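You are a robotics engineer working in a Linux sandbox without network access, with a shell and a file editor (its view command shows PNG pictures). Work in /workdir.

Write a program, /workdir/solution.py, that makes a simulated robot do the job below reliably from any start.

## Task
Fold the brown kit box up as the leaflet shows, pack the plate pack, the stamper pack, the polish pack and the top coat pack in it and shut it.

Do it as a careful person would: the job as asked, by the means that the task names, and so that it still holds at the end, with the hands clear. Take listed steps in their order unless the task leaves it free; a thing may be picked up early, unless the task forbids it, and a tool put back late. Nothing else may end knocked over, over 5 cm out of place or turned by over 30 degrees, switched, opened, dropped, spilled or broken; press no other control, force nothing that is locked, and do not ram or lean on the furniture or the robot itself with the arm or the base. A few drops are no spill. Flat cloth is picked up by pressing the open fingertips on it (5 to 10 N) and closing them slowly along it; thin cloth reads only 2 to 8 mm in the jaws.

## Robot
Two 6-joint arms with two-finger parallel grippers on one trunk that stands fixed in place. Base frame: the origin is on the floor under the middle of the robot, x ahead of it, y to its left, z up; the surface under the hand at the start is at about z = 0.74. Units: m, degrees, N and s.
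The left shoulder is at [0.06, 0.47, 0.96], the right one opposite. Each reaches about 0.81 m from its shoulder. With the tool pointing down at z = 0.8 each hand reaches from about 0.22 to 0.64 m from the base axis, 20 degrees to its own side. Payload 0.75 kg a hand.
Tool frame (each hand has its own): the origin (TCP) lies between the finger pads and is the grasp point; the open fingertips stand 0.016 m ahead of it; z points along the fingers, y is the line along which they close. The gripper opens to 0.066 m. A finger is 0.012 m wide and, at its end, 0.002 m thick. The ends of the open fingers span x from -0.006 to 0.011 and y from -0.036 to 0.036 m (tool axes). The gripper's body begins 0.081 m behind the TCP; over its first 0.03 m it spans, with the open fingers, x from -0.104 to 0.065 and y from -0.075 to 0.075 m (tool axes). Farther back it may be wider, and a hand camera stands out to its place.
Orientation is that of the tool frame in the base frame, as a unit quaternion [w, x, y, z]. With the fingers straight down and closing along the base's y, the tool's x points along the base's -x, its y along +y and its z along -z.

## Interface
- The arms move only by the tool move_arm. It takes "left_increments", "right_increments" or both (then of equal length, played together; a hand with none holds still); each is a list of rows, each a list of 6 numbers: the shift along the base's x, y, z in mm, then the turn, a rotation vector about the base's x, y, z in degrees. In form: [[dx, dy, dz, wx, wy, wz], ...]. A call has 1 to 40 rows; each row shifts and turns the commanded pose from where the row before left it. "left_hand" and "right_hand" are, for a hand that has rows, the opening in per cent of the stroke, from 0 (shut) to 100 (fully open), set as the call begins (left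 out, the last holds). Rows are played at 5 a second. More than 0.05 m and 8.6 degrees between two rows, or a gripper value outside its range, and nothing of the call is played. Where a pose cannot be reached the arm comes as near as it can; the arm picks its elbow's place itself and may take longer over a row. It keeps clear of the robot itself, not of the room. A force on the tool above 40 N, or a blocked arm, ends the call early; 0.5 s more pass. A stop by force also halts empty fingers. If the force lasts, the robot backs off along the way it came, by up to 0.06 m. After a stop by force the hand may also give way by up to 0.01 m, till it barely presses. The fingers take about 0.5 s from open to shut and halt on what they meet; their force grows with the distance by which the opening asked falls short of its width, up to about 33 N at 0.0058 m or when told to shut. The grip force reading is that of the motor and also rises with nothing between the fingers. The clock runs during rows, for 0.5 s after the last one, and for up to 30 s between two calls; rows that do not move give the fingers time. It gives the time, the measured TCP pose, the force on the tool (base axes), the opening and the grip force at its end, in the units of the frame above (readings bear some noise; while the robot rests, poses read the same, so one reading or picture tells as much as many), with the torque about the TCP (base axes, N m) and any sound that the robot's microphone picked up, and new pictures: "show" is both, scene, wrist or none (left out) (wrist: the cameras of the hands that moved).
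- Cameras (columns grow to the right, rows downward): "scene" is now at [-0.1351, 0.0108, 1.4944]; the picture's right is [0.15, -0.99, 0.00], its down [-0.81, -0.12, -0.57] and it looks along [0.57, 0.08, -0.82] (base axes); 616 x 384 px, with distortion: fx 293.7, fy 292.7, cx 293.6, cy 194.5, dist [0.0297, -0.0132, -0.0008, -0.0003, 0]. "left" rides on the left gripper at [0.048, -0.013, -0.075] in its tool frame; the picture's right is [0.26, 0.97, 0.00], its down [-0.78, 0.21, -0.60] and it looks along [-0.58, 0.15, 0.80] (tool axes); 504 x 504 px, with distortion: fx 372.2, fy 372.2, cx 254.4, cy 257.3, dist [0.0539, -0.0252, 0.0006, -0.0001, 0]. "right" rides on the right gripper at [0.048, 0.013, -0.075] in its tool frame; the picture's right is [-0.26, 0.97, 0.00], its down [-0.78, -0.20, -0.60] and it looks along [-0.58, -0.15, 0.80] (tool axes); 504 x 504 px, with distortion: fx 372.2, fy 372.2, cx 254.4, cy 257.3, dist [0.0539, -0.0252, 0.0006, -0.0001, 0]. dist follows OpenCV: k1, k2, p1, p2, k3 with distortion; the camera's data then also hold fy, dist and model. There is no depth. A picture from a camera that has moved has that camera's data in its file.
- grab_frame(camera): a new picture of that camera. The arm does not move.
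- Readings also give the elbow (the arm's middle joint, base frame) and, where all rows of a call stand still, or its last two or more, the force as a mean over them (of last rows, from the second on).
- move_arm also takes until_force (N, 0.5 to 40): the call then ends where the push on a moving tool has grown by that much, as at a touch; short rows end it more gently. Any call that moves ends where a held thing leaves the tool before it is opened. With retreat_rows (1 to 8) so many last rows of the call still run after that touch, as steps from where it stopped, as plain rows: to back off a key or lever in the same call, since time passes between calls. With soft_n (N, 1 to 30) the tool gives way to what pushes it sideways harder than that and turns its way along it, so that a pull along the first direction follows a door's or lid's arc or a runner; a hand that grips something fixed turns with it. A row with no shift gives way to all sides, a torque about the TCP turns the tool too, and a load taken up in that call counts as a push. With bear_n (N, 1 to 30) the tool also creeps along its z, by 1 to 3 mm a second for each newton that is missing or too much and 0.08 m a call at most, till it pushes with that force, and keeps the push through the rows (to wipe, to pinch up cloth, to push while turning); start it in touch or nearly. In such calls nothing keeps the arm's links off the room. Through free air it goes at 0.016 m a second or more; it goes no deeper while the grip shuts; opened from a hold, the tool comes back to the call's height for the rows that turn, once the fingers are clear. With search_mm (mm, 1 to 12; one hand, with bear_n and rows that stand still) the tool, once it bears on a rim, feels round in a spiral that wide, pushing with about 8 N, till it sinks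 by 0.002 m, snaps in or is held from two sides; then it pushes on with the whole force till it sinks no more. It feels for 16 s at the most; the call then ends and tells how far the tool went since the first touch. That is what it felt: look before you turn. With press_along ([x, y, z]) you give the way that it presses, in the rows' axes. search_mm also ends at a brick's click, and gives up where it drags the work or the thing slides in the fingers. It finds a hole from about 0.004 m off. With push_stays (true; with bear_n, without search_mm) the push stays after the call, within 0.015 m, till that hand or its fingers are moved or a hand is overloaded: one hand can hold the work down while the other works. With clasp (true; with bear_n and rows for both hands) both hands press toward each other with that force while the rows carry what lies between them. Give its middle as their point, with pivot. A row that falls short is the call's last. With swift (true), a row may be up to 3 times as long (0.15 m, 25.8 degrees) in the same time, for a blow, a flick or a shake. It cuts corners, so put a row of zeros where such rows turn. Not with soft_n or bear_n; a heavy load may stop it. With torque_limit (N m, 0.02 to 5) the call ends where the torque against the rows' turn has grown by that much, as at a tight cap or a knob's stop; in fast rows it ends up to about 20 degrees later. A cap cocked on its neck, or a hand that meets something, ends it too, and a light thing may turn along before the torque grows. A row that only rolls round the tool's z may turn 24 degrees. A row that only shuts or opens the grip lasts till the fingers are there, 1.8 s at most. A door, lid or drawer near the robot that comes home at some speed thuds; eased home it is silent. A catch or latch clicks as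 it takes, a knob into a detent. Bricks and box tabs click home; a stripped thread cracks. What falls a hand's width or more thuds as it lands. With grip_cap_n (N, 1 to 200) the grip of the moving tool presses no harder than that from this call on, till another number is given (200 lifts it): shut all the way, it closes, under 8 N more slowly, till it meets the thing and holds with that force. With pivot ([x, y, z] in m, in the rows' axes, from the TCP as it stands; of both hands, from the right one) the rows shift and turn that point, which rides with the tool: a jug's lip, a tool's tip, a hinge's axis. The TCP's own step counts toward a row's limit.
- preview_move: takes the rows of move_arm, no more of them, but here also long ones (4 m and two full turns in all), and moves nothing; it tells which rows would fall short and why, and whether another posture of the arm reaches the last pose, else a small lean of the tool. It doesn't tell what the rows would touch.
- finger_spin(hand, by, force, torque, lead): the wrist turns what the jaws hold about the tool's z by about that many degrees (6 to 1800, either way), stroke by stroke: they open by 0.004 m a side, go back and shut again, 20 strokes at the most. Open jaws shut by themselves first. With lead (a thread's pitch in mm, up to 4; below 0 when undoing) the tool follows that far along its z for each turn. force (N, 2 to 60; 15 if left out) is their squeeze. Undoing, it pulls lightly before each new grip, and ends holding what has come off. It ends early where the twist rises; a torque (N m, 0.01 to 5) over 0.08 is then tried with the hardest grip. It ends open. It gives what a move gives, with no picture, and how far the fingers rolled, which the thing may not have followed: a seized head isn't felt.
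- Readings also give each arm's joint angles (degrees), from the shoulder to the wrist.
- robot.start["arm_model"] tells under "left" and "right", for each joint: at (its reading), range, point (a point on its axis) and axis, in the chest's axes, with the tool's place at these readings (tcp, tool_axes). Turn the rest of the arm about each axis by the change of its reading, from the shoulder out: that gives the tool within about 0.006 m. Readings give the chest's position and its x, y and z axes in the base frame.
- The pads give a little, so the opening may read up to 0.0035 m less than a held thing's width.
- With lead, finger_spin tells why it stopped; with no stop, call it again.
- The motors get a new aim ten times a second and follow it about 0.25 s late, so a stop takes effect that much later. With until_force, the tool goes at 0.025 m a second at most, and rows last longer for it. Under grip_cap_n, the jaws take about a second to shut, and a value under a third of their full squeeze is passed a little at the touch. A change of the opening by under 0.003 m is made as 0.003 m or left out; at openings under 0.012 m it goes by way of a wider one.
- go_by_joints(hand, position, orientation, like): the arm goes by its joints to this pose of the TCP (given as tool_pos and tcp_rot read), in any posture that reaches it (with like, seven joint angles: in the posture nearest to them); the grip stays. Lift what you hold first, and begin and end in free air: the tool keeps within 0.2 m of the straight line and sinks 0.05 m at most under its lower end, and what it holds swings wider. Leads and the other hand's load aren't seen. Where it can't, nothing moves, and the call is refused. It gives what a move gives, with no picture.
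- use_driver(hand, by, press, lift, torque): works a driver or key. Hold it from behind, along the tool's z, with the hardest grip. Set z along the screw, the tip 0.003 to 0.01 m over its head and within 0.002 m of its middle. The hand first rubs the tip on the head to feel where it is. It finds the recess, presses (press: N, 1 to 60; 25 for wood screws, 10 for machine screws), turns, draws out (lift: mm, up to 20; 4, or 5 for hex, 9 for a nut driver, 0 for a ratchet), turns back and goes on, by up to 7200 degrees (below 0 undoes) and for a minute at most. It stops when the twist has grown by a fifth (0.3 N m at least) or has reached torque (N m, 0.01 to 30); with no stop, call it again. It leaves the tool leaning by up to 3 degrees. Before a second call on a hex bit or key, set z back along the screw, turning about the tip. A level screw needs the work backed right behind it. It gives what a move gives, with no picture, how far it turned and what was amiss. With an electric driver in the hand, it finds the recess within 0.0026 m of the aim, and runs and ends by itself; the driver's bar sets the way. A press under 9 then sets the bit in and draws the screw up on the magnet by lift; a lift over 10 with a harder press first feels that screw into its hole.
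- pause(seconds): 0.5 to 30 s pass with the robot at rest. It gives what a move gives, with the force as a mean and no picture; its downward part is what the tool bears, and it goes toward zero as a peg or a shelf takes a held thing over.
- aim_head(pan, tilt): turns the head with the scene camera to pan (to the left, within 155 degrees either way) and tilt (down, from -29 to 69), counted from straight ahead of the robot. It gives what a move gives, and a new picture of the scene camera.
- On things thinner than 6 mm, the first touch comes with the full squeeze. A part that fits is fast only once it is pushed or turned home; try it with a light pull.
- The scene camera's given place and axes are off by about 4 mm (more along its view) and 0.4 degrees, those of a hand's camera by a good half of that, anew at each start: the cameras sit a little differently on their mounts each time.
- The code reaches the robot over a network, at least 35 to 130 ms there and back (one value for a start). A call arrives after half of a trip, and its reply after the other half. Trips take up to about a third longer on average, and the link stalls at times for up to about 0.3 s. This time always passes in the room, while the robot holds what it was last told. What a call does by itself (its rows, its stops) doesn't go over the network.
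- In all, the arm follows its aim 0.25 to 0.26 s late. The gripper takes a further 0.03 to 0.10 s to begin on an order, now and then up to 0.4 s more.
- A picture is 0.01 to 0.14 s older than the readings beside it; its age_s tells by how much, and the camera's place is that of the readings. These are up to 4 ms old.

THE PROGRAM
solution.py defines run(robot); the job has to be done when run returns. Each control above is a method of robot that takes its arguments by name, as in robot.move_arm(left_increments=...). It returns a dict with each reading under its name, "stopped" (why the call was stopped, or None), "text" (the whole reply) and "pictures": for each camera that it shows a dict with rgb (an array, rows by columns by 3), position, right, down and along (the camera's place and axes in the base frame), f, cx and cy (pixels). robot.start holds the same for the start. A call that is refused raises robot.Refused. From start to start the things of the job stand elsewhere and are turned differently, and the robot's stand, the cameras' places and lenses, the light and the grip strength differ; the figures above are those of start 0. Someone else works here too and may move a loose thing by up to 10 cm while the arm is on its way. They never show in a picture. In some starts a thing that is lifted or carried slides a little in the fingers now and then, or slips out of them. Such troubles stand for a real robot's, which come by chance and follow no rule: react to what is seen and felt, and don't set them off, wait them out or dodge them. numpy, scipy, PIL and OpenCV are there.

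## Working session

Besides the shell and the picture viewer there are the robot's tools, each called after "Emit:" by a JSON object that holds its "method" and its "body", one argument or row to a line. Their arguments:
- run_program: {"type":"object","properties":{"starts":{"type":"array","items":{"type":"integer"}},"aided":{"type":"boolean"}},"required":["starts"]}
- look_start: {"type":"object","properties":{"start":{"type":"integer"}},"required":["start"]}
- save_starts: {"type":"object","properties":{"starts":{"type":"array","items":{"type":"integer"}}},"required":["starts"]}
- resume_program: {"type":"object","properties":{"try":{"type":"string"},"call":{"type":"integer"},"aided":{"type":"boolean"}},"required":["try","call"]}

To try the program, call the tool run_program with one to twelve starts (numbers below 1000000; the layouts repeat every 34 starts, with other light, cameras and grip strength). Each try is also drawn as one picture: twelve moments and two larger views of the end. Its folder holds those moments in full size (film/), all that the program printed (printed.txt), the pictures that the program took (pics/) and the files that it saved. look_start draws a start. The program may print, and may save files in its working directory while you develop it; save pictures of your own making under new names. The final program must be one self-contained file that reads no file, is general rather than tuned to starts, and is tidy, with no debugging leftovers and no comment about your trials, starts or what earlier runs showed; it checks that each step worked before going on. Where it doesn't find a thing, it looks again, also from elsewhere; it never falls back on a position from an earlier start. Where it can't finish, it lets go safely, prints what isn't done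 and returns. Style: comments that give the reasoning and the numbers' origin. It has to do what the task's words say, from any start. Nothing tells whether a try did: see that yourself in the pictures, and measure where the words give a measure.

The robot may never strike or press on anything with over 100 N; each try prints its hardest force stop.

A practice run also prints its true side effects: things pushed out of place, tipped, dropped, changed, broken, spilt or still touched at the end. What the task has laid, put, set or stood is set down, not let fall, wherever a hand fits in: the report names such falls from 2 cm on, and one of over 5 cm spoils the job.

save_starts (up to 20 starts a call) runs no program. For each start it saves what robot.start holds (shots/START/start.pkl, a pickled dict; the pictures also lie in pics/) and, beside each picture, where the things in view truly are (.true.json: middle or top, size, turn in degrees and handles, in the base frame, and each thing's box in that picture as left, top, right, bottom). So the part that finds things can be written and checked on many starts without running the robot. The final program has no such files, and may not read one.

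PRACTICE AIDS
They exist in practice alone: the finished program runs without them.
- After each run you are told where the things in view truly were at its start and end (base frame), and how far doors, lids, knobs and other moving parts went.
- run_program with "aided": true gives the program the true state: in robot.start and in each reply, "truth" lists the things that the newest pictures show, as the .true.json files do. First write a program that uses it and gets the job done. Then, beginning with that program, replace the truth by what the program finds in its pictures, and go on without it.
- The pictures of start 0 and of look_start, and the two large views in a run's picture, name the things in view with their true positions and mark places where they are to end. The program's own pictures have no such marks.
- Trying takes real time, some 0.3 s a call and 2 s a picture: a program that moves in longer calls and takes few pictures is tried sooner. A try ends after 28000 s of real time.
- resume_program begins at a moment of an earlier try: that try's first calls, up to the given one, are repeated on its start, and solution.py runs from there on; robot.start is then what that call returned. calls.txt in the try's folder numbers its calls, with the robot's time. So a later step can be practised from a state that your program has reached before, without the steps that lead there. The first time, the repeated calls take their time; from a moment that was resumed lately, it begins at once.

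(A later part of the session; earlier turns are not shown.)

```bash
cd /workdir && cat src/7pack.py
```

```text
# ---------------------------------------------------------------- packing and shutting
GRIP = 9        # N on a pack, which is a light carton
ASIDE = 0.54    # m to the side, past the reach of the flat blank and of the fingers at its ends
# Each pack's place in the box: mm ahead of its middle, mm to the robot's left, and its turn.
# This leaves room for the fingers between the packs, and for wings and flap along the walls.
BERTHS = {'plate': (0, -34, 0), 'stamper': (-46, 39, 90), 'polish': (46, 43, 90), 'top coat': (0, 43, 90)}


class Job(Folding):
    def spot_pack(self, name, hand=None):
        """The pack's x, y, yaw and lift if a camera has the whole of it in view, else None."""
        camera = hand.name if hand else 'scene'
        LAST['at'] = self.rig.calls + 1  #D
        return find_pack(self.survey.view(camera, self.rig.picture(camera))[0], self.white[camera], name)

    def locate(self, name):
        """Look for a pack from the head, then with each hand's camera over its half of the table."""
        where = self.spot_pack(name)
        for hand in (self.F, self.L):
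            if where is None:
                for x, y in ((0.36, 0.1), (0.3, 0.28), (0.5, 0.28), (0.5, 0.5), (0.3, 0.5)):
                    self.rig.swing({hand: (np.array([x, y * hand.side, 0.96]), turn(V * rad(20)) @ DOWN)}, rest=2)
                    where = self.spot_pack(name, hand)
                    if where is not None:
                        break
                self.park(hand)
        if where is None:
            raise Stuck('the %s pack is not in sight' % name)
        return where

    def over(self, hand, where, height, back=0):
        """The fingertips so many mm over a pack's place and back toward the camera's side, closing across the pack."""
        place, lengthwise = np.r_[where[:2], TABLE + where[3] + height / 1000], turn(Z * where[2]) @ U
        away = (place - shoulder(hand.side)) * [1, 1, 0]
        lengthwise *= -np.sign(lengthwise @ away)
        place = place + lengthwise * back / 1000
        # Pointing straight down, the tool reaches 0.57 m from the shoulder; beyond that it has to lean.
        lean = np.arcsin(np.clip((norm((place - shoulder(hand.side))[:2]) - 0.565) / 0.216, 0, 0.7))
        return place, frame(leaning(unit(away), deg(lean)), lengthwise)

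    def pick(self, hand, name, where):
        """Shut the fingers on a pack and give its place; None if it is no longer there, or they meet something."""
        rig, (_, width, height) = self.rig, PACKS[name][0]
        self.use(hand)
        for view in ((110, 70), (140, 15), (120, 120)):
            self.approach(hand, within_reach(hand, *self.over(hand, where, *view)), STROKE)
            seen = self.spot_pack(name, hand)
            if seen is not None:
                break
        else:
            return None
        # A last look from close by, in case somebody has moved it meanwhile.
        for view in ((65, 25), (75, 5), (70, 50)):
            self.approach(hand, self.over(hand, seen, *view), STROKE, height=65)
            where = self.spot_pack(name, hand)
            if where is not None:
                break
        if where is None or norm(where[:2] - seen[:2]) > 0.015:
            return None
        where[2] = seen[2]
        # By the folded box, its walls and the other packs leave the fingers less room, and may be met higher up.
        spare, descent = (11, 62 - height) if self.box.angle['front'] and abs(where[1]) < ASIDE - 0.1 else (24, 8)
        rig.settle(hand, self.over(hand, where, height + descent), opening={hand: min(STROKE, (width + spare) / 1000)})
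        if self.feel_down(hand, self.over(hand, where, height), np.arange(14, -descent, -4)[::-1]):
            note(self, 'blocked')  #D
            return None
        rig.play({hand: [hand.goal]}, free=False, opening={hand: 0}, rest=7, grip_cap_n=GRIP)
        return where

    def carry(self, name, where, goal, clearance):
        """Move a pack, its underside so many mm over the table; whether it stayed in the fingers till it was down."""
        rig, (_, width, height) = self.rig, PACKS[name][0]
        hand = rig.hands['left' if where[1] > 0 else 'right']

        def holds():
            if abs(hand.gap * 1000 - width) > 4: print('    gap', name, round(hand.gap * 1000, 1))  #D
            return abs(hand.gap * 1000 - width) < 7

        def bring(place):
            rig.settle(hand, self.over(hand, place, height - 14 + clearance), speed=0.12, spin=50)
            if place is goal:
                self.expect_box()
            if holds():
                # It may have slid down in the fingers, so the last 9 mm are felt for.
                rig.move({hand: [self.over(hand, place, height)]}, speed=0.08)
                self.feel_down(hand, self.over(hand, place, height - 14), np.arange(-9, 7, 3))
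            return holds()

        where, arrived = self.pick(hand, name, where), False
        if where is not None:
            try:
                rig.laden = True
                if holds():
                    self.lift(hand, height=height - 14 + clearance)
                    arrived = bring(goal)
            except Stuck as trouble:
                print('    carry:', str(trouble)[:80], self.rig.calls)  #D
                if holds():
                    bring(where)
                    raise
            finally:
                rig.laden = False
                rig.play({hand: [hand.goal]}, free=False, opening={hand: min(STROKE, hand.gap + 0.009)}, rest=2, grip_cap_n=200)
        self.park(hand)
        return arrived

    def clear_table(self):
        """Set the packs aside by the table's ends, since the box needs the room, and some lie on it."""
        for _ in range(12):
            places = {name: self.locate(name) for name in PACKS}
            inmost = {name: np.abs(pack_corners(name, *where)[:, 1]).min() for name, where in places.items()}
            name = min(inmost, key=inmost.get)
            if inmost[name] > ASIDE - 0.06:
                self.find_box()
                return
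            where = places.pop(name)
            spots = [np.array([x, np.sign(where[1]) * ASIDE, 0, 0]) for x in np.arange(max(0.33, self.edge + 0.09), 0.6, 0.02)]
            self.carry(name, where, max(spots, key=lambda spot: min(
                0.14, *(norm((spot - other)[:2]) for other in places.values()))), 38)
        raise Stuck('the %s pack could not be set aside' % name)

    def lies_well(self, name, where):
        """Whether a pack is clear of the plate pack, of the wings at 87 mm and of the flap, whose edge swings in to about 80."""
        u, v, _ = self.box.local(pack_corners(name, *where)).T
        if where[3] or np.abs(u).max() > 85 or not -80 < v.min() < v.max() < 94:
            return False
        plate = self.box.local(pack_corners('plate', *self.locate('plate')))[:, 1]
        return name == 'plate' or v.min() > plate.max() or v.max() < plate.min()

    def pack(self, name):
        """Put a pack in its place. One that slips from the fingers is taken up again and set down, wherever it has fallen."""
        box, (u, y, yaw), set_down = self.box, BERTHS[name], True
        for _ in range(6):
            self.find_box()
            where = self.locate(name)
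            if _: peek(self, 'packed %s %s %s' % (name, true_pack(self, name), box.local(np.r_[where[:2], 0])[:2]))  #D
            if set_down and self.lies_well(name, where):
                return
            # All lie 4 mm toward the back wall, since the front wall is the thicker and takes the flap.
            set_down = self.carry(name, where, np.r_[box.world((u, y * box.mirror + 4, 0))[:2], box.yaw + rad(yaw), 0], 72)
        raise Stuck('the %s pack would not go in' % name)

    def centre_tray(self):
        """The tray goes to the middle, where both hands reach into it pointing down."""
        self.hold_floor((max(0.36, self.edge + 0.085), 0.0))
        self.park(self.F, self.L)

    def pack_all(self):
        """The second round only looks whether each pack still lies there."""
        for name in 2 * list(PACKS):
            self.pack(name)

    def crease_lid(self):
        """Bent by its flap, the lid stays up far enough for the fingers to get under it."""
        L, box, rig = self.L, self.box, self.rig
        place, axes = self.on_flap(0, box.angle['lid'], 70)
        self.approach(L, (place - 0.04 * axes[:, 2], axes), 0.04)
        rig.move({L: [(place, axes)]}, speed=0.05, free=False)
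        if not self.pinch(L):
            raise Stuck('the flap is not between the fingers')
        # A push toward the crease keeps the back wall on the table.
        for lids in ((10, 20), (30, 40, 48)):
            rig.move({L: [self.on_flap(0, lid, 70 - 0.15 * lid) for lid in lids]}, speed=0.1, free=False,
                     push={L: box.axes @ fold(V, lids[1]) @ -V})
        peek(self, 'creased')  #D
        rig.wait(CREEP_TIME)
        rig.move({L: [self.on_flap(0, lid, 68) for lid in (38, 28, 17)]}, speed=0.1, free=False)
        self.release(L, 0.04)
        rig.move({L: [(L.pose(L.goal)[0] + 0.05 * Z, L.pose(L.goal)[1])]}, speed=0.1, free=False)

    def raise_lid(self):
        """Shut fingers get under the lid's end, and push the back wall upright."""
        L, box, rig = self.L, self.box, self.rig
        behind = self.edge_poses((0, 96), -V, U, 0, -U)
        self.hold_wall()
        self.moving = carried_by('back')  #D
        self.look_from_end(L)
        for tries_left in (2, 1, 0):
            self.approach(L, behind(-280, 150, 20), 0, height=150)
            if self.measure('lid', np.arange(0, 50, 4)) > 9:
                break
            if not tries_left:
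                raise Stuck('the lid does not stay up')
            self.crease_lid()
        rig.move({L: [behind(-262, 20, 48)]}, speed=0.1)
        # Until the back wall stands, a lid bent by over 45 degrees would run its wings into the ears.
        # So the fingers slide down it as they push, which leaves its crease the shorter lever.
        rig.move({L: [self.on_lid(*step) for step in ((0, 6, 168, 50), (0, 18, 168, 60), (8, 24, 166, 68), (20, 28, 160, 68),
                                                      (32, 32, 145, 68), (45, 32, 105, 68), (58, 32, 60, 68), (72, 32, 30, 68))]},
                 speed=0.06, free=False)
        box.angle['lid'] = 38.0
        if self.measure('back', np.arange(0, 95, 5)) < 45:
            raise Stuck('the lid did not come up')
        rig.move({L: [self.on_lid(86, 32, 24, 68)]}, speed=0.04, free=False)

    def take_corner(self):
        """One finger goes behind the back wall and the other holds the lid about two thirds down."""
        L, rig = self.L, self.rig
        behind = self.edge_poses((0, 96), -V, U, 0, -U)
        self.use(L, STROKE, V, behind(0, 0, 66)[1])
        if not self.pins:
            self.approach(L, behind(-40, 70, 66), STROKE)
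        # The finger goes down well clear of the wall, on which it would stick.
        rig.move({L: [behind(-11, 46, 67), behind(-11, 36, 64), behind(-10, 29, 54), behind(-9, 25, 45)]},
                 speed=0.04, free=False, opening={L: STROKE})
        rig.move({L: [behind(-2, 25, 45)]}, speed=0.02, free=False, push={L: -Z})
        peek(self, 'corner %s' % self.tip(L))  #D

    def tuck_flap(self):
        """One finger takes the lid down by its end, the other bends the flap in past the front wall."""
        F, L, box, rig = self.F, self.L, self.box, self.rig
        at = self.edge_poses((0, 0), V, U, 0, -U)

        def go(v, z, lean, gap, force=0.0, down=0.0):
            """By the upper fingertip's place; gives how far that stays above it. The pushes make up for the arms' give."""
            middle = np.array([v, z]) - gap / 2 * np.array([np.cos(rad(lean)), np.sin(rad(lean))])
            rig.move({F: [at(*middle, lean)], L: [L.pose(L.goal)]}, speed=0.04, free=False, opening={F: (gap - 2) / 1000},
                     push={F: box.axes @ V * force - down * Z, L: box.axes @ V * -0.7 * force - Z})
            if z in (113, 100, 79, 66, 53): peek(self, 'at %d %d %s' % (v, z, self.tip(F)[1:] - middle))  #D
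            return self.tip(F)[2] - middle[1]

        if self.pins.pop(F.name, None):
            rig.move({F: [(box.world(point), F.pose(F.goal)[1]) for point in ((0, -100, 66), (0, -150, 80))]}, speed=0.06, free=False)
        self.use(F)
        self.approach(F, at(-56, 178, 12), STROKE, height=178)
        go(-22, 152, 12, 66)
        go(-34, 133, 12, 66)
        go(-46, 113, 12, 66)
        go(-52, 112, 19, 42, 0.3)
        go(-42, 100, 28, 40, 1.5)
        go(-45, 79, 30, 40, 1.5, 1)
        # The lower finger stays on the flap till its edge is deep inside. On the wall top, it would stop the lid 22 mm higher.
        if go(-48, 66, 12, 39, 1.0, 2.5) > 12:
            raise Stuck('the flap does not go in')
        go(-47, 62, 5, 66, down=2.5)
        go(-45, 53, 5, 66, down=2.5)
        rig.wait(CREEP_TIME)
        rig.move({F: [at(-78, 70, 5)], L: [(L.pose(L.goal)[0] + box.axes @ V * 0.015 + 0.01 * Z, L.pose(L.goal)[1])]},
                 speed=0.04, free=False)
        self.park(F, L)

    def shut(self):
        box = self.box
        # Left alone, the lid lies open, has fallen forward against its crease's spring, or is shut.
        self.shapes = [{'back': back, 'lid': lid} for back, lid in ((0, 2), (0, 18), (14, 25), (86, 50), (86, 65), (89, 90))]
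        self.find_box()
        if box.angle['lid'] < 75:
            if box.angle['back'] < 60:
                self.raise_lid()
            self.take_corner()
            self.tuck_flap()
            self.rig.wait(10)
            self.find_box()
        if box.angle['lid'] < 75:
            raise Stuck('the lid sprang open again')

    def attempt(self, step):
        """After a mishap the hands go clear, the box is looked for anew and the step begins again."""
        for tries_left in (3, 2, 1, 0):
            try:
                if tries_left < 3 and self.box:
                    self.find_box(turns=39)
                return step()
            except Stuck as trouble:
                print('STUCK', trouble); peek(self, 'stuck'); self.rig.picture('left'); self.rig.picture('right')  #D
                self.let_go()
                if not tries_left:
                    raise
```

```bash
cd /workdir && cat src/4see.py
```

```text
# ---------------------------------------------------------------- seeing
CARD_WARMTH = 0.41      # log(red / blue) of the card less that of the table, in any light


class View:
    """A picture, and the camera's place and axes as far as they are known."""

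    def __init__(self, picture):
        self.place = np.array(picture['position'])
        self.axes = np.array([picture[key] for key in ('right', 'down', 'along')]).T
        self.focal, self.centre = np.array([picture['f'], picture['fy']]), np.array([picture['cx'], picture['cy']])
        self.lens = np.array(picture['dist'], float)
        self.rgb = cv2.GaussianBlur(picture['rgb'].astype(np.float32), (0, 0), 0.8) + 3
        self.level = self.rgb.mean(axis=2)
        self.warmth = np.log(self.rgb[..., 0] / self.rgb[..., 2])

    def nudged(self, error, pivot):
        """The same picture from a camera turned about a pivot and shifted."""
        other, matrix = copy.copy(self), turn(error[:3])
        other.place, other.axes = pivot + matrix @ (self.place - pivot) + error[3:], matrix @ self.axes
        return other

    def project(self, places):
        seen = (places - self.place) @ self.axes
        x, y = np.moveaxis(np.clip(seen[..., :2] / np.maximum(seen[..., 2:], 0.005), -1.3, 1.3), -1, 0)
        k1, k2, p1, p2, _ = self.lens
        r2 = x * x + y * y
        scale = 1 + k1 * r2 + k2 * r2 * r2
        return self.centre + self.focal * np.stack([x * scale + 2 * p1 * x * y + p2 * (r2 + 2 * x * x),
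                                                    y * scale + 2 * p2 * x * y + p1 * (r2 + 2 * y * y)], -1)

    def rays(self, pixels):
        flat = cv2.undistortPoints(((pixels - self.centre) / self.focal).reshape(-1, 1, 2), np.eye(3), self.lens)
        return np.c_[flat[:, 0], np.ones(len(flat))] @ self.axes.T

    def inside(self, pixels, margin=2):
        return np.all((pixels > margin) & (pixels < np.array(self.level.shape[::-1]) - 1 - margin), axis=-1)


def sample(image, pixels):
    return map_coordinates(image, [pixels[..., 1], pixels[..., 0]], order=1, mode='nearest')


def rim_of(outline, step=4.0):
    """Points along a convex outline, each with its edge's direction and outward normal."""
    corners = np.c_[outline, np.zeros(len(outline))]
    rows = []
    for start, end in zip(corners, np.roll(corners, -1, axis=0)):
        count, along = int(norm(end - start) / step), unit(end - start)
        out = np.cross(along, Z) * np.sign(np.cross(along, Z) @ (start - corners.mean(axis=0)))
        rows += [(start + (end - start) * (k + 0.5) / count, along, out) for k in range(count)]
    return np.array(rows)


RIMS = {name: rim_of(panel[3]) for name, panel in PANELS.items()}
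HULLS = {name: ConvexHull(panel[3]).equations for name, panel in PANELS.items()}


def meets(box, origin, rays, names=PANELS, margin=0.0):
    """For each ray, how many of its lengths off it first meets one of the panels."""
    origin, rays = box.local(origin), rays @ box.axes * 1000
    first = np.full(len(rays), np.inf)
    for name in names:
        matrix, shift = box.placing(name)
        start, way = (origin - shift) @ matrix, rays @ matrix
        far = (CARD / 2 - start[2]) / (way[:, 2] + 1e-12)
        flat = start[:2] + way[:, :2] * far[:, None]
        hit = (far > 0) & np.all(flat @ HULLS[name][:, :2].T + HULLS[name][:, 2] < margin, axis=1)
        first = np.where(hit, np.minimum(first, far), first)
    return first


def silhouette(box, view, skip=()):
    """The rim points that stand against the table: {panel: flat points}, and their normals in the picture."""
    points, normals, beyond = {}, [], []
    for name in PANELS:
        matrix, shift = box.placing(name)
        rim = RIMS[name] @ matrix.T
        sight = rim[:, 0] + shift - box.local(view.place)
        across = np.cross(sight, rim[:, 1])
        across *= (np.sign(np.sum(across * rim[:, 2], axis=1)) / norm(across, axis=1))[:, None]
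        # Of the card's two faces, the one whose edge lies farther out makes the outline.
        flat = RIMS[name][:, 0] + np.outer(across @ matrix[:, 2] > 0, Z * CARD)
        places = flat @ matrix.T + shift
        pixels = view.project(box.world(places))
        along = view.project(box.world(places + rim[:, 1])) - pixels
        normal = along[:, ::-1] * [1, -1] / (norm(along, axis=1)[:, None] + 1e-9)
        normal *= np.sign(np.sum(normal * (view.project(box.world(places + across)) - pixels), axis=1))[:, None]
        keep = view.inside(pixels) & (name not in skip)
        points[name] = flat[keep]
        normals.append(normal[keep])
        beyond.append((places + across * norm(sight, axis=1)[:, None] * 4 / view.focal[0])[keep])
    free = np.isinf(meets(box, view.place, box.world(np.vstack(beyond)) - view.place, margin=1.5))
    parts = np.split(free, np.cumsum([len(part) for part in points.values()]))
    return {name: flat[part] for (name, flat), part in zip(points.items(), parts)}, np.vstack(normals)[free]


def card_edges(view, pixels, normals, reach):
    """How far along each normal card gives way to table, and whether it does."""
    steps = np.arange(-reach - 4, reach + 4.1, 0.5)
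    lines = pixels[:, None] + steps[:, None] * normals[:, None]
    warmth, level = sample(view.warmth, lines), sample(view.level, lines)
    drop = warmth[:, 2:-10] - warmth[:, 10:-2]
    # The table is half as bright again as the card; the black arms are far darker than either.
    ratio = level[:, 12:] / level[:, :-12]
    slope = (warmth[:, 4:-8] - warmth[:, 8:-4]) * ((drop > 0.45 * CARD_WARMTH) & (ratio > 0.8) & (ratio < 3.2)
                                                   & view.inside(lines[:, 6:-6]))
    steps = steps[6:-6]
    best = np.argmax(slope * (1 - 0.4 * np.abs(steps) / reach), axis=1)
    near = slope * (np.abs(steps - steps[best][:, None]) < 1.6)
    found = (near.max(axis=1, initial=0) > 0) & (np.abs(steps[best]) < reach)
    return (near ** 2 @ steps) / (np.sum(near ** 2, axis=1) + 1e-9), found


class Fit:
    """Lays the model's outline on a picture by moving the camera, the box and its creases.

    `doubt` is the covariance of the camera's turn and shift and of the box's x, y and yaw;
    `creases` gives the deviation in degrees of those creases that may have moved.
    """

    def __init__(self, view, box, doubt, creases, reach, skip=()):
        prior = block_diag(doubt, np.diag(np.square(list(creases.values()), dtype=float)))
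        root = np.linalg.cholesky(prior)

        def state(x):
            values, moved = root @ x, copy.deepcopy(box)
            moved.x, moved.y, moved.yaw = np.array([box.x, box.y, box.yaw]) + values[6:9]
            for name, change in zip(creases, values[9:]):
                moved.angle[name] += change
            return view.nudged(values[:6], view.place), moved

        def outline(x, points):
            seen, moved = state(x)
            return seen.project(moved.world(np.vstack([moved.on(name, flat) for name, flat in points.items()])))

        x, weight = np.zeros(len(prior)), np.eye(len(prior))
        self.count, self.share = 0, 0.0
        for span in [r for r in (60, 60, 40, 40, 28, 20, 14, 9, 6) if r <= reach] + [4, 3, 3]:
            points, normals = silhouette(state(x)[1], state(x)[0], skip)
            pixels = outline(x, points)
            misses, found = card_edges(view, pixels, normals, span)
            if found.sum() < 8:
                self.count = 0
                break
            slope = np.stack([np.sum((outline(x + 1e-4 * step, points) - pixels) * normals, axis=1)[found] / 1e-4
                              for step in np.eye(len(x))], axis=1)
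            change, noise = np.zeros(len(x)), max(0.7, span / 6)
            for _ in range(8):
                left = misses[found] - slope @ change
                # Neighbouring points share their errors, so six count as one.
                trust = 1 / (noise ** 2 + left ** 2) / 6
                weight = slope.T @ (slope * trust[:, None]) + np.eye(len(x))
                change = np.linalg.solve(weight, slope.T @ (trust * misses[found]) - x)
            x = x + change
            self.count, self.share = int(np.sum(np.abs(left) < 1.5)), np.sum(np.abs(left) < 1.5) / len(found)
        self.view, self.box = state(x)
        self.change, self.strain = (root @ x)[:9], norm(x)
        self.doubt = (root @ np.linalg.inv(weight) @ root.T)[:9, :9]


class Survey:
    """Where the box, the cameras and the arms truly are, with one covariance for all.

    The state holds the box's x, y and yaw, the scene camera's turn and shift, and for each
    arm its joint offsets, the shift of its base and that of its camera on the mount.
    """
    BOX, SCENE, ARM = slice(0, 3), slice(3, 9), {'left': slice(9, 21), 'right': slice(21, 33)}

    def __init__(self, rig, box):
        self.rig, self.box = rig, box
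        self.scene = np.zeros(6)
        arm = np.r_[rad([0.8, 0.8, 0.8, 3, 3, 3]), [0.012] * 3, 0.0015, 0.0015, 0.003]
        self.doubt = np.diag(np.r_[0.01, 0.01, 0.05, [rad(0.45)] * 3, [0.004] * 3, arm, arm] ** 2)

    def loosen(self, shift, yaw):
        """The box may have moved by so many mm and degrees."""
        self.doubt[self.BOX, self.BOX] += np.diag([shift / 1000, shift / 1000, rad(yaw)]) ** 2

    def view(self, camera, picture):
        """The picture from the camera's true place, and how that place hangs on the state."""
        view, slope = View(picture), np.zeros((9, len(self.doubt)))
        slope[6:, self.BOX] = np.eye(3)
        if camera == 'scene':
            slope[:6, self.SCENE] = np.eye(6)
            return view.nudged(self.scene, view.place), slope
        hand = self.rig.hands[camera]
        (read, read_axes), (place, axes) = forward(hand.side, hand.q), forward(hand.side, hand.q + hand.offset)
        slope[:6, self.ARM[camera]] = np.c_[jacobian(hand.side, hand.q + hand.offset, (view.place - read) @ read_axes),
                                            np.vstack([np.zeros((3, 6)), np.c_[np.eye(3), axes]])]
        error = np.r_[turn_between(read_axes, axes), place + hand.shift + axes @ hand.mount - read]
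        return view.nudged(error, read), slope

    def learn(self, slope, prior, change, posterior):
        gain = self.doubt @ slope.T @ np.linalg.inv(prior)
        self.doubt = self.doubt + gain @ (posterior - prior) @ gain.T
        step = gain @ change
        self.box.x, self.box.y, self.box.yaw = np.array([self.box.x, self.box.y, self.box.yaw]) + step[self.BOX]
        self.scene = self.scene + step[self.SCENE]
        for name, hand in self.rig.hands.items():
            offset, shift, mount = np.split(step[self.ARM[name]], [6, 9])
            hand.offset, hand.shift, hand.mount = hand.offset + offset, hand.shift + shift, hand.mount + mount

    def see(self, camera, picture, creases=None, reach=14, skip=()):
        """Refine the state from a picture; None if the box isn't where it was expected."""
        view, slope = self.view(camera, picture)
        own = [rad(0.03)] * 3 + [0.0003] * 3 if camera == 'scene' else [rad(0.25)] * 3 + [0.0008] * 3
        prior = slope @ self.doubt @ slope.T + np.diag(np.r_[own, 1e-5, 1e-5, 1e-5] ** 2)
        folded = {name: 3.0 for name, angle in self.box.angle.items() if angle > 2 and name not in skip}
        fit = Fit(view, self.box, prior, {**folded, **(creases or {})}, reach, skip)
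        log_fit(self, camera, fit)  #D
        if fit.count < 30 or fit.strain > 7:
            return None
        self.learn(slope, prior, fit.change, fit.doubt)
        self.box.angle.update({name: fit.box.angle[name] for name in creases or ()})
        return fit

    def touched(self, hand, height):
        """The fingertip rests on something so many mm above the table."""
        place, axes = hand.pose()
        slope = np.zeros((1, len(self.doubt)))
        slope[0, self.ARM[hand.name]] = np.r_[jacobian(hand.side, hand.q + hand.offset, hand.spot)[5], Z, 0, 0, 0]
        miss = TABLE + height / 1000 + 0.005 * abs(axes[2, 0]) - place[2]
        prior = slope @ self.doubt @ slope.T
        share = prior / (prior + 0.001 ** 2)
        if abs(miss) < 3 * np.sqrt(prior[0, 0]) + 0.003:
            self.learn(slope, prior, share[0] * miss, prior * (1 - share))


def table_grid(step):
    """Places on the table's plane, in rows along x and columns along y."""
    x, y = np.meshgrid(np.arange(0.1, 0.85, step), np.arange(-0.75, 0.75, step), indexing='ij')
    return np.stack([x, y, np.full_like(x, TABLE)], axis=-1)


def table_colour(view, places=None):
    """A camera's white: the table is the brightest thing that there is much of, at these places or in the whole picture."""
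    colours = view.rgb.reshape(-1, 3)
    if places is not None:
        pixels = view.project(places)
        colours = view.rgb[tuple(pixels[view.inside(pixels)].astype(int).T[::-1])]
    level = colours.sum(axis=1)
    return np.median(colours[level > np.percentile(level, 70)], axis=0)


def cardness(view, white):
    """+1 on card, -1 on the table, 0 on what hides them."""
    tint = np.log(view.rgb / white)
    warmth, green = tint[..., 0] - tint[..., 2], tint[..., 1] - (tint[..., 0] + tint[..., 2]) / 2
    lit = view.level > 0.3 * white.mean()
    card = lit & (np.abs(warmth - 1.1 * CARD_WARMTH) < 0.22) & (np.abs(green) < 0.12)
    table = (view.level > 0.5 * white.mean()) & (np.abs(warmth) < 0.18) & (np.abs(green) < 0.08)
    return card.astype(np.float32) - table


def search(view, white, box, yaws, edge=0.0, bonus=0.0):
    """Where the box, folded as it is, best matches the scene picture: score, card covered, x, y, yaw.

    The floor this side of the table's `edge` is as brown as the card, and is left out. A bonus
    for the box's last known place keeps an arm that hides part of it from misleading the search.
    """
    step, half = 0.004, 100
    grid = table_grid(step)
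    pixels = view.project(grid)
    seen = np.pad(sample(cardness(view, white), pixels) * view.inside(pixels) * (grid[..., 0] > edge), half)
    best = (-np.inf,)
    for yaw in yaws:
        trial, shape = copy.copy(box), np.zeros((2 * half + 1,) * 2, np.float32)
        trial.yaw = yaw
        for name, panel in PANELS.items():
            sight = trial.world(trial.on(name, np.c_[panel[3], np.zeros(len(panel[3]))])) - view.place
            shadow = view.place + sight * (TABLE - view.place[2]) / sight[:, 2:]
            cv2.fillPoly(shape, [np.round((shadow[:, 1::-1] - [box.y, box.x]) / step + half).astype(np.int32)], 1)
        # Card inside the outline and table in a band round it both count for a match.
        banded = shape - 2 * (cv2.dilate(shape, np.ones((9, 9))) - shape)
        score = cv2.matchTemplate(seen, banded, cv2.TM_CCORR) / np.abs(banded).sum()
        score += bonus * (np.hypot(norm(grid[..., :2] - [box.x, box.y], axis=-1), 0.15 * (yaw - box.yaw)) < 0.012)
        at = np.unravel_index(score.argmax(), score.shape)
        covered = np.sum(shape * seen[at[0]:at[0] + len(shape), at[1]:at[1] + len(shape)])
        best = max(best, (score[at], covered, *grid[at][:2], yaw))
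    return best


# The packs: length, width and height in mm, and the hue of their print in degrees.
PACKS = {'plate': ((125, 55, 18), 303), 'stamper': ((60, 32, 26), 212),
         'polish': ((70, 28, 26), 163), 'top coat': ((70, 28, 26), 0)}


def pack_corners(name, x, y, yaw, lift, pitch=0.0, roll=0.0):
    """The corners of a pack whose middle is `lift` higher than if it lay on the table."""
    half = np.array(PACKS[name][0]) / 2000
    corners = half * [(a, b, c) for a in (-1, 1) for b in (-1, 1) for c in (-1, 1)]
    return corners @ Rotation.from_euler('ZYX', [yaw, pitch, roll]).as_matrix().T + [x, y, TABLE + half[2] + lift]


def pack_pixels(view, white, name):
    """The largest patch of the pack's hue that lies over the table."""
    red, green, blue = np.moveaxis(np.log(view.rgb / white), -1, 0)
    colour = (red - green + 1.155j * ((red + green) / 2 - blue)) * np.exp(-1j * rad(PACKS[name][1]))
    strength = np.abs(colour) * (np.abs(np.angle(colour)) < rad(24)) * (view.level > 0.16 * white.mean())
    # Glare pales the print, so the limit follows the strongest colour nearby.
    mask = strength > np.clip(0.5 * cv2.dilate(strength.astype(np.float32), np.ones((7, 7))), 0.12, 0.3)
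    mask = cv2.morphologyEx(mask.astype(np.uint8), cv2.MORPH_OPEN, np.ones((2, 2)))
    # The white lettering splits the patch, so pieces a few pixels apart count as one.
    labels = cv2.connectedComponents(cv2.dilate(mask, np.ones((7, 7))))[1]
    best = np.zeros((0, 2))
    for label in np.flatnonzero(np.bincount(labels[(mask > 0) & (strength > 0.3)]) > 12):
        pixels = np.argwhere((labels == label) & (mask > 0))[:, ::-1] - 0.5
        ray = view.rays(pixels.mean(axis=0))[0]
        x, y, _ = view.place + ray * (TABLE + 0.012 - view.place[2]) / ray[2]
        if ray[2] < 0 and 0.15 < x < 0.85 and abs(y) < 0.75 and len(pixels) > len(best):
            best = pixels
    return best


def find_pack(view, white, name):
    """The x, y, yaw and lift at which the pack's outline matches its patch to a few mm, or None."""
    pixels = pack_pixels(view, white, name)
    if len(pixels) < 25:
        return None
    ways = np.array([np.cos(rad(np.arange(0, 360, 10))), np.sin(rad(np.arange(0, 360, 10)))])
    extent = (pixels @ ways).max(axis=0)
    ray = view.rays(pixels.mean(axis=0))[0]
    far = (TABLE + 0.012 - view.place[2]) / ray[2]

    def misses(state):
        """Blur makes the patch a little larger or smaller all round; the first unknown is by how much."""
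        blur, *pose = np.r_[state, 0, 0, 0][:7]
        return np.r_[(view.project(pack_corners(name, *pose)) @ ways).max(axis=0) + blur - extent, 3 * blur]

    def best_of(guesses):
        fit = min((least_squares(misses, guess, x_scale=[1, 0.002, 0.002, 0.1, 0.002, 0.1, 0.1][:len(guess)]) for guess in guesses),
                  key=lambda result: result.cost)
        return fit.x, 1000 * far / view.focal[0] * np.sqrt(np.mean(fit.fun ** 2))

    near = far < 0.5
    flat, misfit = best_of([0, *(view.place + ray * far)[:2], yaw] for yaw in rad([0, 60, 120]))
    if near:
        # One that has slipped from the fingers may lie on another or lean on a wall, which only a hand's camera can tell.
        raised, raised_misfit = best_of([0, *flat[1:], 0.015, pitch, 0] for pitch in rad([-25, 0, 25]))
        log_pack(name, far, flat, misfit, raised, raised_misfit)  #D
        if raised_misfit < min(1.5, 0.6 * misfit) and 0.009 < raised[4] < 0.06:
            return raised[1:5]
    if not near and misfit > 2.8: log_pack(name, far, flat, misfit, flat, 0)  #D
    return np.r_[flat[1:], 0] if misfit < (2.5 if near else 3.5) else None
```

```bash
cd /workdir && cat src/2mot.py src/3box.py src/9a.py src/9g0.py src/8truth.py
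```

```text
# ---------------------------------------------------------------- motion
# The joints are springs (N m/rad, from torque readings against deflection)
# with a dead band of friction, and they hang below their command.
STIFFNESS = np.array([43, 265, 227, 10.4, 37.1, 10.4])
STROKE = 0.066
FINGERTIP = np.array([0.0025, 0, 0.016])
ROW_TIME, ROW_SHIFT, ROW_TURN, ROWS_A_CALL = 0.2, 0.048, rad(8.4), 40


class Stuck(Exception):
    """The job cannot go on."""


class Hand:
    """One arm. Its joints truly stand at their readings plus `offset`."""

    def __init__(self, name, reply):
        self.name, self.side = name, SIDE[name]
        self.offset = np.zeros(6)
        self.shift = np.zeros(3)        # of the arm's base
        self.mount = np.zeros(3)        # of its camera, in tool axes
        self.sag = np.zeros(6)          # what the joints hang by beyond `hanging`
        self.heading = np.zeros(6)      # which side of its dead band each joint is on
        self.push, self.give = np.zeros(3), np.zeros(6)
        self.spot = FINGERTIP           # the point of the tool that paths are given for
        self.read(reply)
        self.goal = self.q.copy()
        self.order = self.q - self.hanging(self.q)
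        # At the start the command stands a centimetre above the tool, straight down.
        self.command = (np.array(reply[name + '_tool_pos']) + 0.01 * Z, frame(-Z, -U))

    def read(self, reply):
        """The joint readings are rounded; the finer tool pose sharpens them."""
        rounded = rad(np.delete(reply[self.name + '_joint angles'], 2))
        axes = Rotation.from_quat(np.roll(reply[self.name + '_tcp_rot'], -1)).as_matrix()
        place, seen = forward(self.side, rounded)
        noise = np.repeat([0.002, 0.0001], 3)
        error = np.r_[turn_between(seen, axes), reply[self.name + '_tool_pos'] - place] / noise
        slope = jacobian(self.side, rounded) / noise[:, None]
        self.q = rounded + np.linalg.solve(slope.T @ slope + np.eye(6) / 0.0006 ** 2, slope.T @ error)
        self.gap = reply[self.name + '_finger_gap']
        self.force, self.torque = np.array([reply[self.name + '_contact_force'], reply[self.name + '_wrist_torque']])

    def reach(self, q):
        return norm((chain(self.side, q)[2][3] - shoulder(self.side))[:2])

    def hanging(self, q):
        """Sag and friction are fits of the readings against the commands, by how far out the wrist stands."""
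        return self.sag + rad([0, 3.2 * self.reach(q) - 0.1, 0.85 - 1.2 * self.reach(q), 0, 0, 0])

    def dead_band(self, q):
        return rad([0.2, 0.14 + 1.3 * self.reach(q), 0.55, 0, 0, 0])

    def pose(self, q=None):
        place, axes = forward(self.side, (self.q if q is None else q) + self.offset)
        return place + self.shift + axes @ self.spot, axes

    def joints_for(self, place, axes):
        q = inverse(self.side, place - self.shift - axes @ self.spot, axes)
        if q is None:
            return None
        # Near the end of its range the wrist's roll may fall some degrees short, which does no harm.
        allowed = np.clip(q - self.offset, LOWEST, HIGHEST)
        return allowed if np.all(np.abs(allowed + self.offset - q) < rad([0.1] * 5 + [8])) else None

    def give_way(self, waist=False):
        """Let the soft joints stay as they are bent, so that across the fingers the spot exerts just the push."""
        bent = self.q - self.goal
        self.give = np.array([bent[0] if waist else self.give[0], 0, 0, bent[3], bent[4], 0])

    def command_for(self, q, push):
        """The pose to order so that the joints come to q and the spot exerts `push`."""
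        self.heading = np.clip(self.heading + (q - self.goal) / rad(0.08), -1, 1)
        self.goal = q
        load = jacobian(self.side, q + self.offset, self.spot)[3:].T @ push / STIFFNESS
        self.order = q + self.dead_band(q) * self.heading - self.hanging(q) + load + self.give
        return forward(self.side, self.order)


def rows_between(start, end, shift, angle):
    return max(1, int(np.ceil(max(norm(end[0] - start[0]) / shift, norm(turn_between(start[1], end[1])) / angle))))


def between(start, end, share):
    return start[0] + (end[0] - start[0]) * share, turn(turn_between(start[1], end[1]) * share) @ start[1]


class Rig:
    """Both arms, moved along paths of true poses."""

    def __init__(self, robot):
        self.robot = robot
        self.hands = {name: Hand(name, robot.start) for name in SIDE}
        self.laden = False      # whether a hand carries a pack
        self.calls = 0  #D

    def take(self, reply):
        self.calls += 1  #D
        self.reply = reply
        for hand in self.hands.values():
            hand.read(reply)
        log_reply(self, reply)  #D
        return reply

    def picture(self, camera):
        self.calls += 1  #D
        reply = self.robot.grab_frame(camera=camera)
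        log_truth(reply)  #D
        return reply['pictures'][camera]

    def wait(self, seconds):
        while seconds > 0:
            self.take(self.robot.pause(seconds=float(np.clip(seconds, 0.5, 30))))
            seconds -= 30

    def send(self, orders, options):
        """Turn commanded poses into rows and play them."""
        while orders:
            rows = {hand.name + '_increments': [] for hand in orders[0]}
            for order in orders[:ROWS_A_CALL]:
                for hand, aim in order.items():
                    rows[hand.name + '_increments'].append(list(np.r_[(aim[0] - hand.command[0]) * 1000,
                                                                      deg(turn_between(hand.command[1], aim[1]))]))
                    hand.command = aim
            reply, done = self.take(self.robot.move_arm(**rows, **options)), ROWS_A_CALL
            stopped = reply['stopped'] or ('out of reach' if 'out of reach' in reply['text'] else '')
            if 'left the tool' in stopped and not self.laden:
                # Card that lay against both fingers counts as held, and may well leave one of them.
                done = int(re.search(r'row (\d+)', stopped).group(1))
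                aims = {hand: orders[done - 1].get(hand, hand.command) for hand in self.hands.values()}
                self.rebase()
                self.send([{hand: between(hand.command, aim, share) for hand, aim in aims.items()} for share in (0.5, 1)], {})
            elif stopped:
                self.rebase()
                for hand in self.hands.values():
                    hand.goal, hand.push = hand.q.copy(), np.zeros(3)
                raise Stuck('the arm fell short (%s)' % stopped)
            orders = orders[done:]

    def rebase(self):
        """After a stop the robot has changed both arms' commands; this sets them outright to where they stand."""
        def stops(hand):
            hand.command = place, axes = forward(hand.side, hand.q - hand.hanging(hand.q))
            return self.take(self.robot.go_by_joints(hand=hand.name, like=list(self.reply[hand.name + '_joint angles']), position=list(place),
                                                     orientation=list(np.roll(Rotation.from_matrix(axes).as_quat(), 1))))['stopped']

        for _ in range(3):
            if not any([stops(hand) for hand in self.hands.values()]):
                break

    def play(self, tracks, push=None, opening=None, rest=1, free=True, ramp=3, **options):
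        """Play one list of joint angles for each hand, all of one length."""
        before = {hand: (hand.goal, hand.push) for hand in tracks}
        for hand in tracks:
            hand.push = np.array((push or {}).get(hand, np.zeros(3)), float)
            hand.give = hand.give * hand.push.any()
        count, orders = len(next(iter(tracks.values()))), [{hand: hand.command for hand in tracks}]
        for i in range(count):
            share, last = min(1, (i + 1) / min(count, ramp)), orders[-1]
            aims = {hand: hand.command_for(track[i], before[hand][1] * (1 - share) + hand.push * share)
                    for hand, track in tracks.items()}
            parts = max(rows_between(last[hand], aim, ROW_SHIFT, ROW_TURN) for hand, aim in aims.items())
            orders += [{hand: between(last[hand], aim, (k + 1) / parts) for hand, aim in aims.items()}
                       for k in range(parts)]
        for hand, gap in (opening or {}).items():
            options[hand.name + '_hand'] = float(np.clip(100 * gap / STROKE, 0, 100))
        self.send(orders[1:] + orders[-1:] * rest, options)
        if free:
            for hand in tracks:
                if hand.pose()[0][2] - hand.pose(hand.goal)[0][2] > 0.012:
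                    hand.goal = hand.q.copy()
                    raise Stuck('something is in the way of the %s hand' % hand.name)
                moved = np.ptp([before[hand][0], *tracks[hand]], axis=0) > hand.dead_band(hand.q) * 0.7
                # In a stretched arm the misses of shoulder and elbow nearly cancel, so they are only learnt together.
                moved[1:3] |= moved[1:3].any() and hand.q[2] < rad(70)
                hand.sag = hand.sag + 0.6 * moved * (hand.q - hand.goal)

    def move(self, paths, speed=0.1, spin=35, **options):
        """Straight lines through each hand's list of poses, the hands in step."""
        last = {hand: hand.pose(hand.goal) for hand in paths}
        tracks = {hand: [] for hand in paths}
        for i in range(max(map(len, paths.values()))):
            aims = {hand: path[min(i, len(path) - 1)] for hand, path in paths.items()}
            count = max(rows_between(last[hand], aim, speed * ROW_TIME, rad(spin) * ROW_TIME)
                        for hand, aim in aims.items())
            for hand, aim in aims.items():
                tracks[hand] += [hand.joints_for(*between(last[hand], aim, (k + 1) / count)) for k in range(count)]
                if any(q is None for q in tracks[hand]):
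                    raise Stuck('the %s hand cannot reach %s' % (hand.name, aim[0].round(3)))
            last = aims
        self.play(tracks, **options)

    def swing(self, aims, **options):
        """Through free air by the joints, which cannot run into a joint's stop."""
        ends = {hand: hand.joints_for(*aim) for hand, aim in aims.items()}
        for hand, end in ends.items():
            if end is None:
                raise Stuck('the %s hand cannot reach %s' % (hand.name, aims[hand][0].round(3)))
        count = max(max(rows_between(hand.pose(hand.goal), aims[hand], 0.035, rad(7)),
                        int(np.abs(end - hand.goal).max() / rad(7.5))) for hand, end in ends.items())
        self.play({hand: np.linspace(hand.goal, end, count + 1)[1:] for hand, end in ends.items()}, **options)

    def settle(self, hand, pose, within=0.002, **options):
        """Go to a pose in free air. The joints' friction lets a miss be mended only by coming again."""
        self.move({hand: [pose]}, **options)
        for _ in range(2):
            if norm(hand.pose()[0] - pose[0]) > within:
                self.move({hand: [(pose[0] + 0.008 * Z, pose[1]), pose]}, speed=0.03)

# ---------------------------------------------------------------- the box
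# The box's own frame, in mm: u toward the side that is far from the robot, v toward
# the lid, z up, from the middle of the base. It is mirrored with the layout, so
# one set of moves serves whichever way the lid points.
CARD = 1.5


def both_halves(half):
    return half + [(-u, v) for u, v in reversed(half)]


# name: (parent, a point on the crease, direction from the crease out, outline when flat)
PANELS = {
    'base': (None, (0, 0), U, both_halves([(91, -94.6), (91, 94.6)])),
    'front': ('base', (0, -94.6), -V, both_halves([(93, -94.6), (93, -146.7)])),
    'top': ('front', (0, -146.7), -V, both_halves([(89.3, -146.7), (89.3, -151.4)])),
    'inner': ('top', (0, -151.4), -V, both_halves([(89.3, -151.4), (86.3, -201)])),
    'back': ('base', (0, 94.6), V, both_halves([(91, 94.6), (91, 146.7)])),
    'lid': ('back', (0, 146.7), V, both_halves([(87.5, 146.7), (87.5, 328.7)])),
    'flap': ('lid', (0, 328.7), V, both_halves([(85, 328.7), (72, 373)])),
}
for _end, _sign in (('far', 1), ('near', -1)):
    for _name, _parent, _crease, _out, _outline in (
            ('side', 'base', (91, 0), U, [(91, -92.1), (143.2, -92.1), (143.2, 92.1), (91, 92.1)]),
            ('front ear', _end + ' side', (117, -92.1), -V,
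             [(93.5, -92.1), (93.5, -151), (132, -151), (141.7, -131), (141.7, -92.1)]),
            ('back ear', _end + ' side', (117, 92.1), V,
             [(93.5, 92.1), (93.5, 148), (132, 148), (141.7, 129), (141.7, 92.1)]),
            ('wing', 'lid', (87.5, 240), U,
             [(87.5, 151.5), (103, 157), (117, 173), (130, 200), (130, 308), (87.5, 325.4)])):
        PANELS[_end + ' ' + _name] = (_parent, (_sign * _crease[0], _crease[1]), _out * [_sign, 1, 1],
                                      [(_sign * u, v) for u, v in _outline])


def fold(out, angle):
    """The turn that lifts the direction `out` toward z by an angle in degrees."""
    return (np.eye(3) + np.sin(rad(angle)) * (np.outer(Z, out) - np.outer(out, Z))
            + (np.cos(rad(angle)) - 1) * (np.outer(out, out) + np.outer(Z, Z)))


class Box:
    def __init__(self, x, y, yaw, mirror):
        """yaw turns the robot's x into u; mirror is +1 with the lid to the left."""
        self.x, self.y, self.yaw, self.mirror = x, y, yaw, mirror
        self.angle = {name: 0.0 for name in PANELS if name != 'base'}

    @property
    def axes(self):
        return turn(Z * self.yaw) * [1, self.mirror, 1]

    def world(self, point):
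        return np.asarray(point) / 1000 @ self.axes.T + [self.x, self.y, TABLE]

    def local(self, place):
        return (place - [self.x, self.y, TABLE]) @ self.axes * 1000

    def pose(self, point, along, camera_side):
        return self.world(point), frame(self.axes @ along, self.axes @ camera_side)

    def placing(self, name, angles=None):
        """Matrix and shift that carry a panel from its flat place to where it is now."""
        parent, crease, out, _ = PANELS[name]
        if parent is None:
            return np.eye(3), np.zeros(3)
        matrix, shift = self.placing(parent, angles)
        own = fold(out, (angles or {}).get(name, self.angle[name]))
        crease = np.r_[crease, CARD / 2]
        return matrix @ own, shift + matrix @ (crease - own @ crease)

    def on(self, name, flat, angles=None):
        matrix, shift = self.placing(name, angles)
        return np.asarray(flat) @ matrix.T + shift


def carried_by(name):
    """A panel and all that hang on it."""
    return [name] + [panel for child in PANELS if PANELS[child][0] == name for panel in carried_by(child)]


def run(robot):
    job = load(robot, BLOB) if robot.start['clock'] > 1 else Job(robot)  #D
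    steps = [(job.find_blank, 'finding the box'), (job.clear_table, 'making room'), (job.straighten, 'squaring the box'),
             (job.far_side, 'the far side'), (job.near_side, 'the near side'), (job.front_ears, 'the front ears'),
             (job.front_wall, 'the front wall'), (job.back_ears, 'the back ears'), (job.back_wall, 'the back wall'),
             (job.near_wing, 'the near wing'), (job.far_wing, 'the far wing'), (job.flap, 'the flap'),
             (job.centre_tray, 'setting the box ready'), (job.pack_all, 'packing'), (job.shut, 'shutting the box')]
    for number, (step, _) in enumerate(steps):
        if number < getattr(job, 'done', 0): continue  #D
        try:
            job.attempt(step)
            job.done = number + 1; save(job, step.__name__)  #D
        except Stuck as trouble:
            print('Stopped, since %s. Not done: %s.' % (trouble, ', '.join(name for _, name in steps[number:])))
            return
class Job(Job):
    """Test only: lets each pack fall once on its way into the tray."""
    dropped=()
    def carry(self,name,where,goal,clearance):
        if clearance<70 or name in self.dropped: return super().carry(name,where,goal,clearance)
        self.dropped+=(name,)
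        rng=np.random.default_rng(int(self.rig.reply['clock']*1000))
        d=rng.uniform(0,.13); goal=goal.copy(); goal[:2]+=unit((where-goal)[:2])*d; goal[2]+=rng.uniform(-1,1)*d*4
        hand=self.rig.hands['left' if where[1]>0 else 'right']
        def drop():
            self.rig.laden=False; self.release(hand); self.rig.picture('scene'); note(self,'DROP %s d%.0f %s'%(name,d*1000,true_pack(self,name)))
        self.expect_box=drop
        try: return super().carry(name,where,goal,clearance)
        finally: del self.expect_box

import pickle, builtins, time
np.set_printoptions(precision=1,suppress=True,linewidth=200)
def print(*a): builtins.print(*a,file=open("out.txt","a"))
TRUE={}
def log_reply(rig,r):
    pickle.dump([(n,h.q,h.order,h.goal,h.heading,h.push,r[n+'_contact_force'],r[n+'_wrist_torque'],h.hanging(h.q)-h.sag) for n,h in rig.hands.items()],open('joints.pkl','ab'))
    builtins.print(rig.calls,round(r['clock'],1),*[f"{n[0]} {(h.pose()[0]*1000).round(1)} g{((h.pose(h.goal)[0]-h.pose()[0])*1000).round(1)} p{h.push.round(1)} f{felt(h).round(1)} F{r[n+'_contact_force']} gap{h.gap*1000:.1f} {r[n+'_finger_force']}" for n,h in rig.hands.items()],file=open('trace.txt','a'))
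    for l in r['text'].split('\n'):
        if l and not l.startswith(('clock','left_','right_','chest','head pan','stops so far','left joints allow','right joints allow')): print('   ',rig.calls,l[:160])
    log_truth(r)
def log_truth(r):
    if r.get('truth'): TRUE.update({t['name'].replace('brown kit box ',''):t for t in r['truth']}); TRUE['seen']={t['name'].replace('brown kit box ','') for t in r['truth']}
def tname(box,n):
    a,b=('right','left') if box.mirror>0 else ('left','right')
    return {'front':'front wall','top':'wall top','inner':'inner wall','back':'back wall','flap':'lid flap'}.get(n,n.replace('far',a).replace('near',b).replace('wing','lid wing'))
def true_angle(box,n): return TRUE.get(tname(box,n),{}).get('now',0)
def short(n): return ''.join(w[0] for w in n.split()) if ' ' in n else n
def log_fit(s,camera,fit):
    if fit.count<30 or fit.strain>4.5: print('   ',s.rig.calls,'fit',camera,fit.count,round(fit.share,2),'strain',round(fit.strain,1))
LAST={}
def note(job,tag):
    box=job.box; b=TRUE.get('brown kit box'); o=''
    if b: o=f"{b['centre'][0]*1000:.0f} {b['centre'][1]*1000:.0f} {(b['yaw']+90)%180-90:.0f}"+(f" t{b['tilt']}" if b['tilt'] else '')
    print(job.rig.calls,*([f"{job.rig.reply['clock']:.0f}s"] if 'SAVE' in tag else []),tag,' '.join(f"{short(n)}={a:.0f}"+(f"/{true_angle(box,n):.0f}" if b and abs(a-true_angle(box,n))>.5 else '')+('' if tname(box,n) in TRUE.get('seen',()) or not b else '?') for n,a in box.angle.items() if max(abs(a-LAST.get(n,(0,0))[0]),abs(true_angle(box,n)-LAST.get(n,(0,0))[1]))>(.7 if n=='front' else 1.5) and not LAST.update({n:(a,true_angle(box,n))})),*([] if LAST.get('o')==(o:=f'| {box.x*1000:.0f} {box.y*1000:.0f} {deg(box.yaw):.0f} / '+o) else [o])); LAST['o']=o
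def save(job,tag):
    job.rig.picture('scene'); job.rig.wait(.5); note(job,'SAVE '+tag); r=job.rig.robot; rep=job.rig.reply; job.rig.robot=job.rig.reply=None
    def plain(o):
        if isinstance(o,Hand): return ('H',o.name)
        return o
    d=dict(job={k:v for k,v in job.__dict__.items() if k not in('rig','box','survey','F','L')},box=job.box.__dict__,calls=job.rig.calls,hands={n:h.__dict__ for n,h in job.rig.hands.items()},survey={k:v for k,v in job.survey.__dict__.items() if k not in('rig','box')},true=TRUE)
    pickle.dump(d,open(tag+'.pkl','wb')); job.rig.robot,job.rig.reply=r,rep
def load(robot,blob):
    import base64,zlib
    d=pickle.loads(zlib.decompress(base64.b64decode(blob))); job=Job.__new__(Job); job.shapes=[{}]; job.__dict__.update(d['job']); TRUE.update(d['true'])
    job.rig=Rig(robot); job.rig.reply=robot.start; job.rig.calls=d['calls']; job.box=Box(0,0,0,1); job.box.__dict__.update(d['box'])
    for n,h in d['hands'].items(): job.rig.hands[n].__dict__.update(h)
    job.survey=Survey(job.rig,job.box); job.survey.__dict__.update(d['survey'])
    job.F,job.L=(job.rig.hands[n] for n in (('left','right') if job.box.mirror<0 else ('right','left')))
    return job

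PRY=[]
def note_pry(job,hand,at,inward,end=False):
    t=(hand.pose()[0]-at(0,0,8)[0])*1000@job.box.axes
    PRY.append(f'{t@inward:.1f},{t[2]:.1f}')
    if end: builtins.print(job.rig.calls,'pry',' '.join(PRY[:-1] or PRY),file=open('pry.txt','a')); PRY.clear()
def tag(t): pass

def felt(h):
    J=jacobian(h.side,h.q+h.offset,h.spot)[3:,3:5].T
    return np.linalg.lstsq(J,(STIFFNESS*(h.order+h.hanging(h.q)-h.q))[3:5],rcond=None)[0]
def peek(job,t):
    if job.box: job.rig.picture('scene'); note(job,t)
def true_pack(job,name):
    t=TRUE.get(name+' pack'); b=TRUE.get('brown kit box')
    if not t: return ''
    return f"{(np.array(t['centre'])-b['centre'])*1000} yaw {t['yaw']:.0f} t{t['tilt']}"
def log_pack(name,far,s,mis,r,rmis):
    t=TRUE.get(name+' pack'); r=np.r_[r,0,0,0]
    builtins.print(LAST['at'],name,'far %.2f blur %.1f mis %.1f'%(far,s[0],mis),(s[1:3]*1000).round(),'| lift %.0f'%(r[4]*1000),deg(r[5:7]).round(),'blur %.1f mis %.1f'%(r[0],rmis),(r[1:3]*1000).round(),*(['|',(np.array(t['centre'])*1000).round(),'t',t['tilt']] if t else []),file=open('packs.txt','a'))
def note_pack(job,camera,name,found):
    t=TRUE.get(name+' pack')
    if found is None: print('   ',job.rig.calls,camera,name,'none')
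    elif found[1]>(2.8 if camera=='scene' else 1): print('   ',job.rig.calls,camera,name,found[0][:2]*1000,round(deg(found[0][2])),'mis %.1f'%found[1],*([np.r_[(found[0][:2]-t['centre'][:2])*1000,(deg(found[0][2])-t['yaw']+90)%180-90]] if t else []))
def dump(job,name,view):
    v=copy.copy(view); v.rgb=v.rgb.astype(np.uint8); v.level=v.warmth=None
    pickle.dump((name,v.__dict__,job.box.__dict__,{n:true_angle(job.box,n) for n in job.box.angle},job.white),open('dump.pkl','ab'))
```

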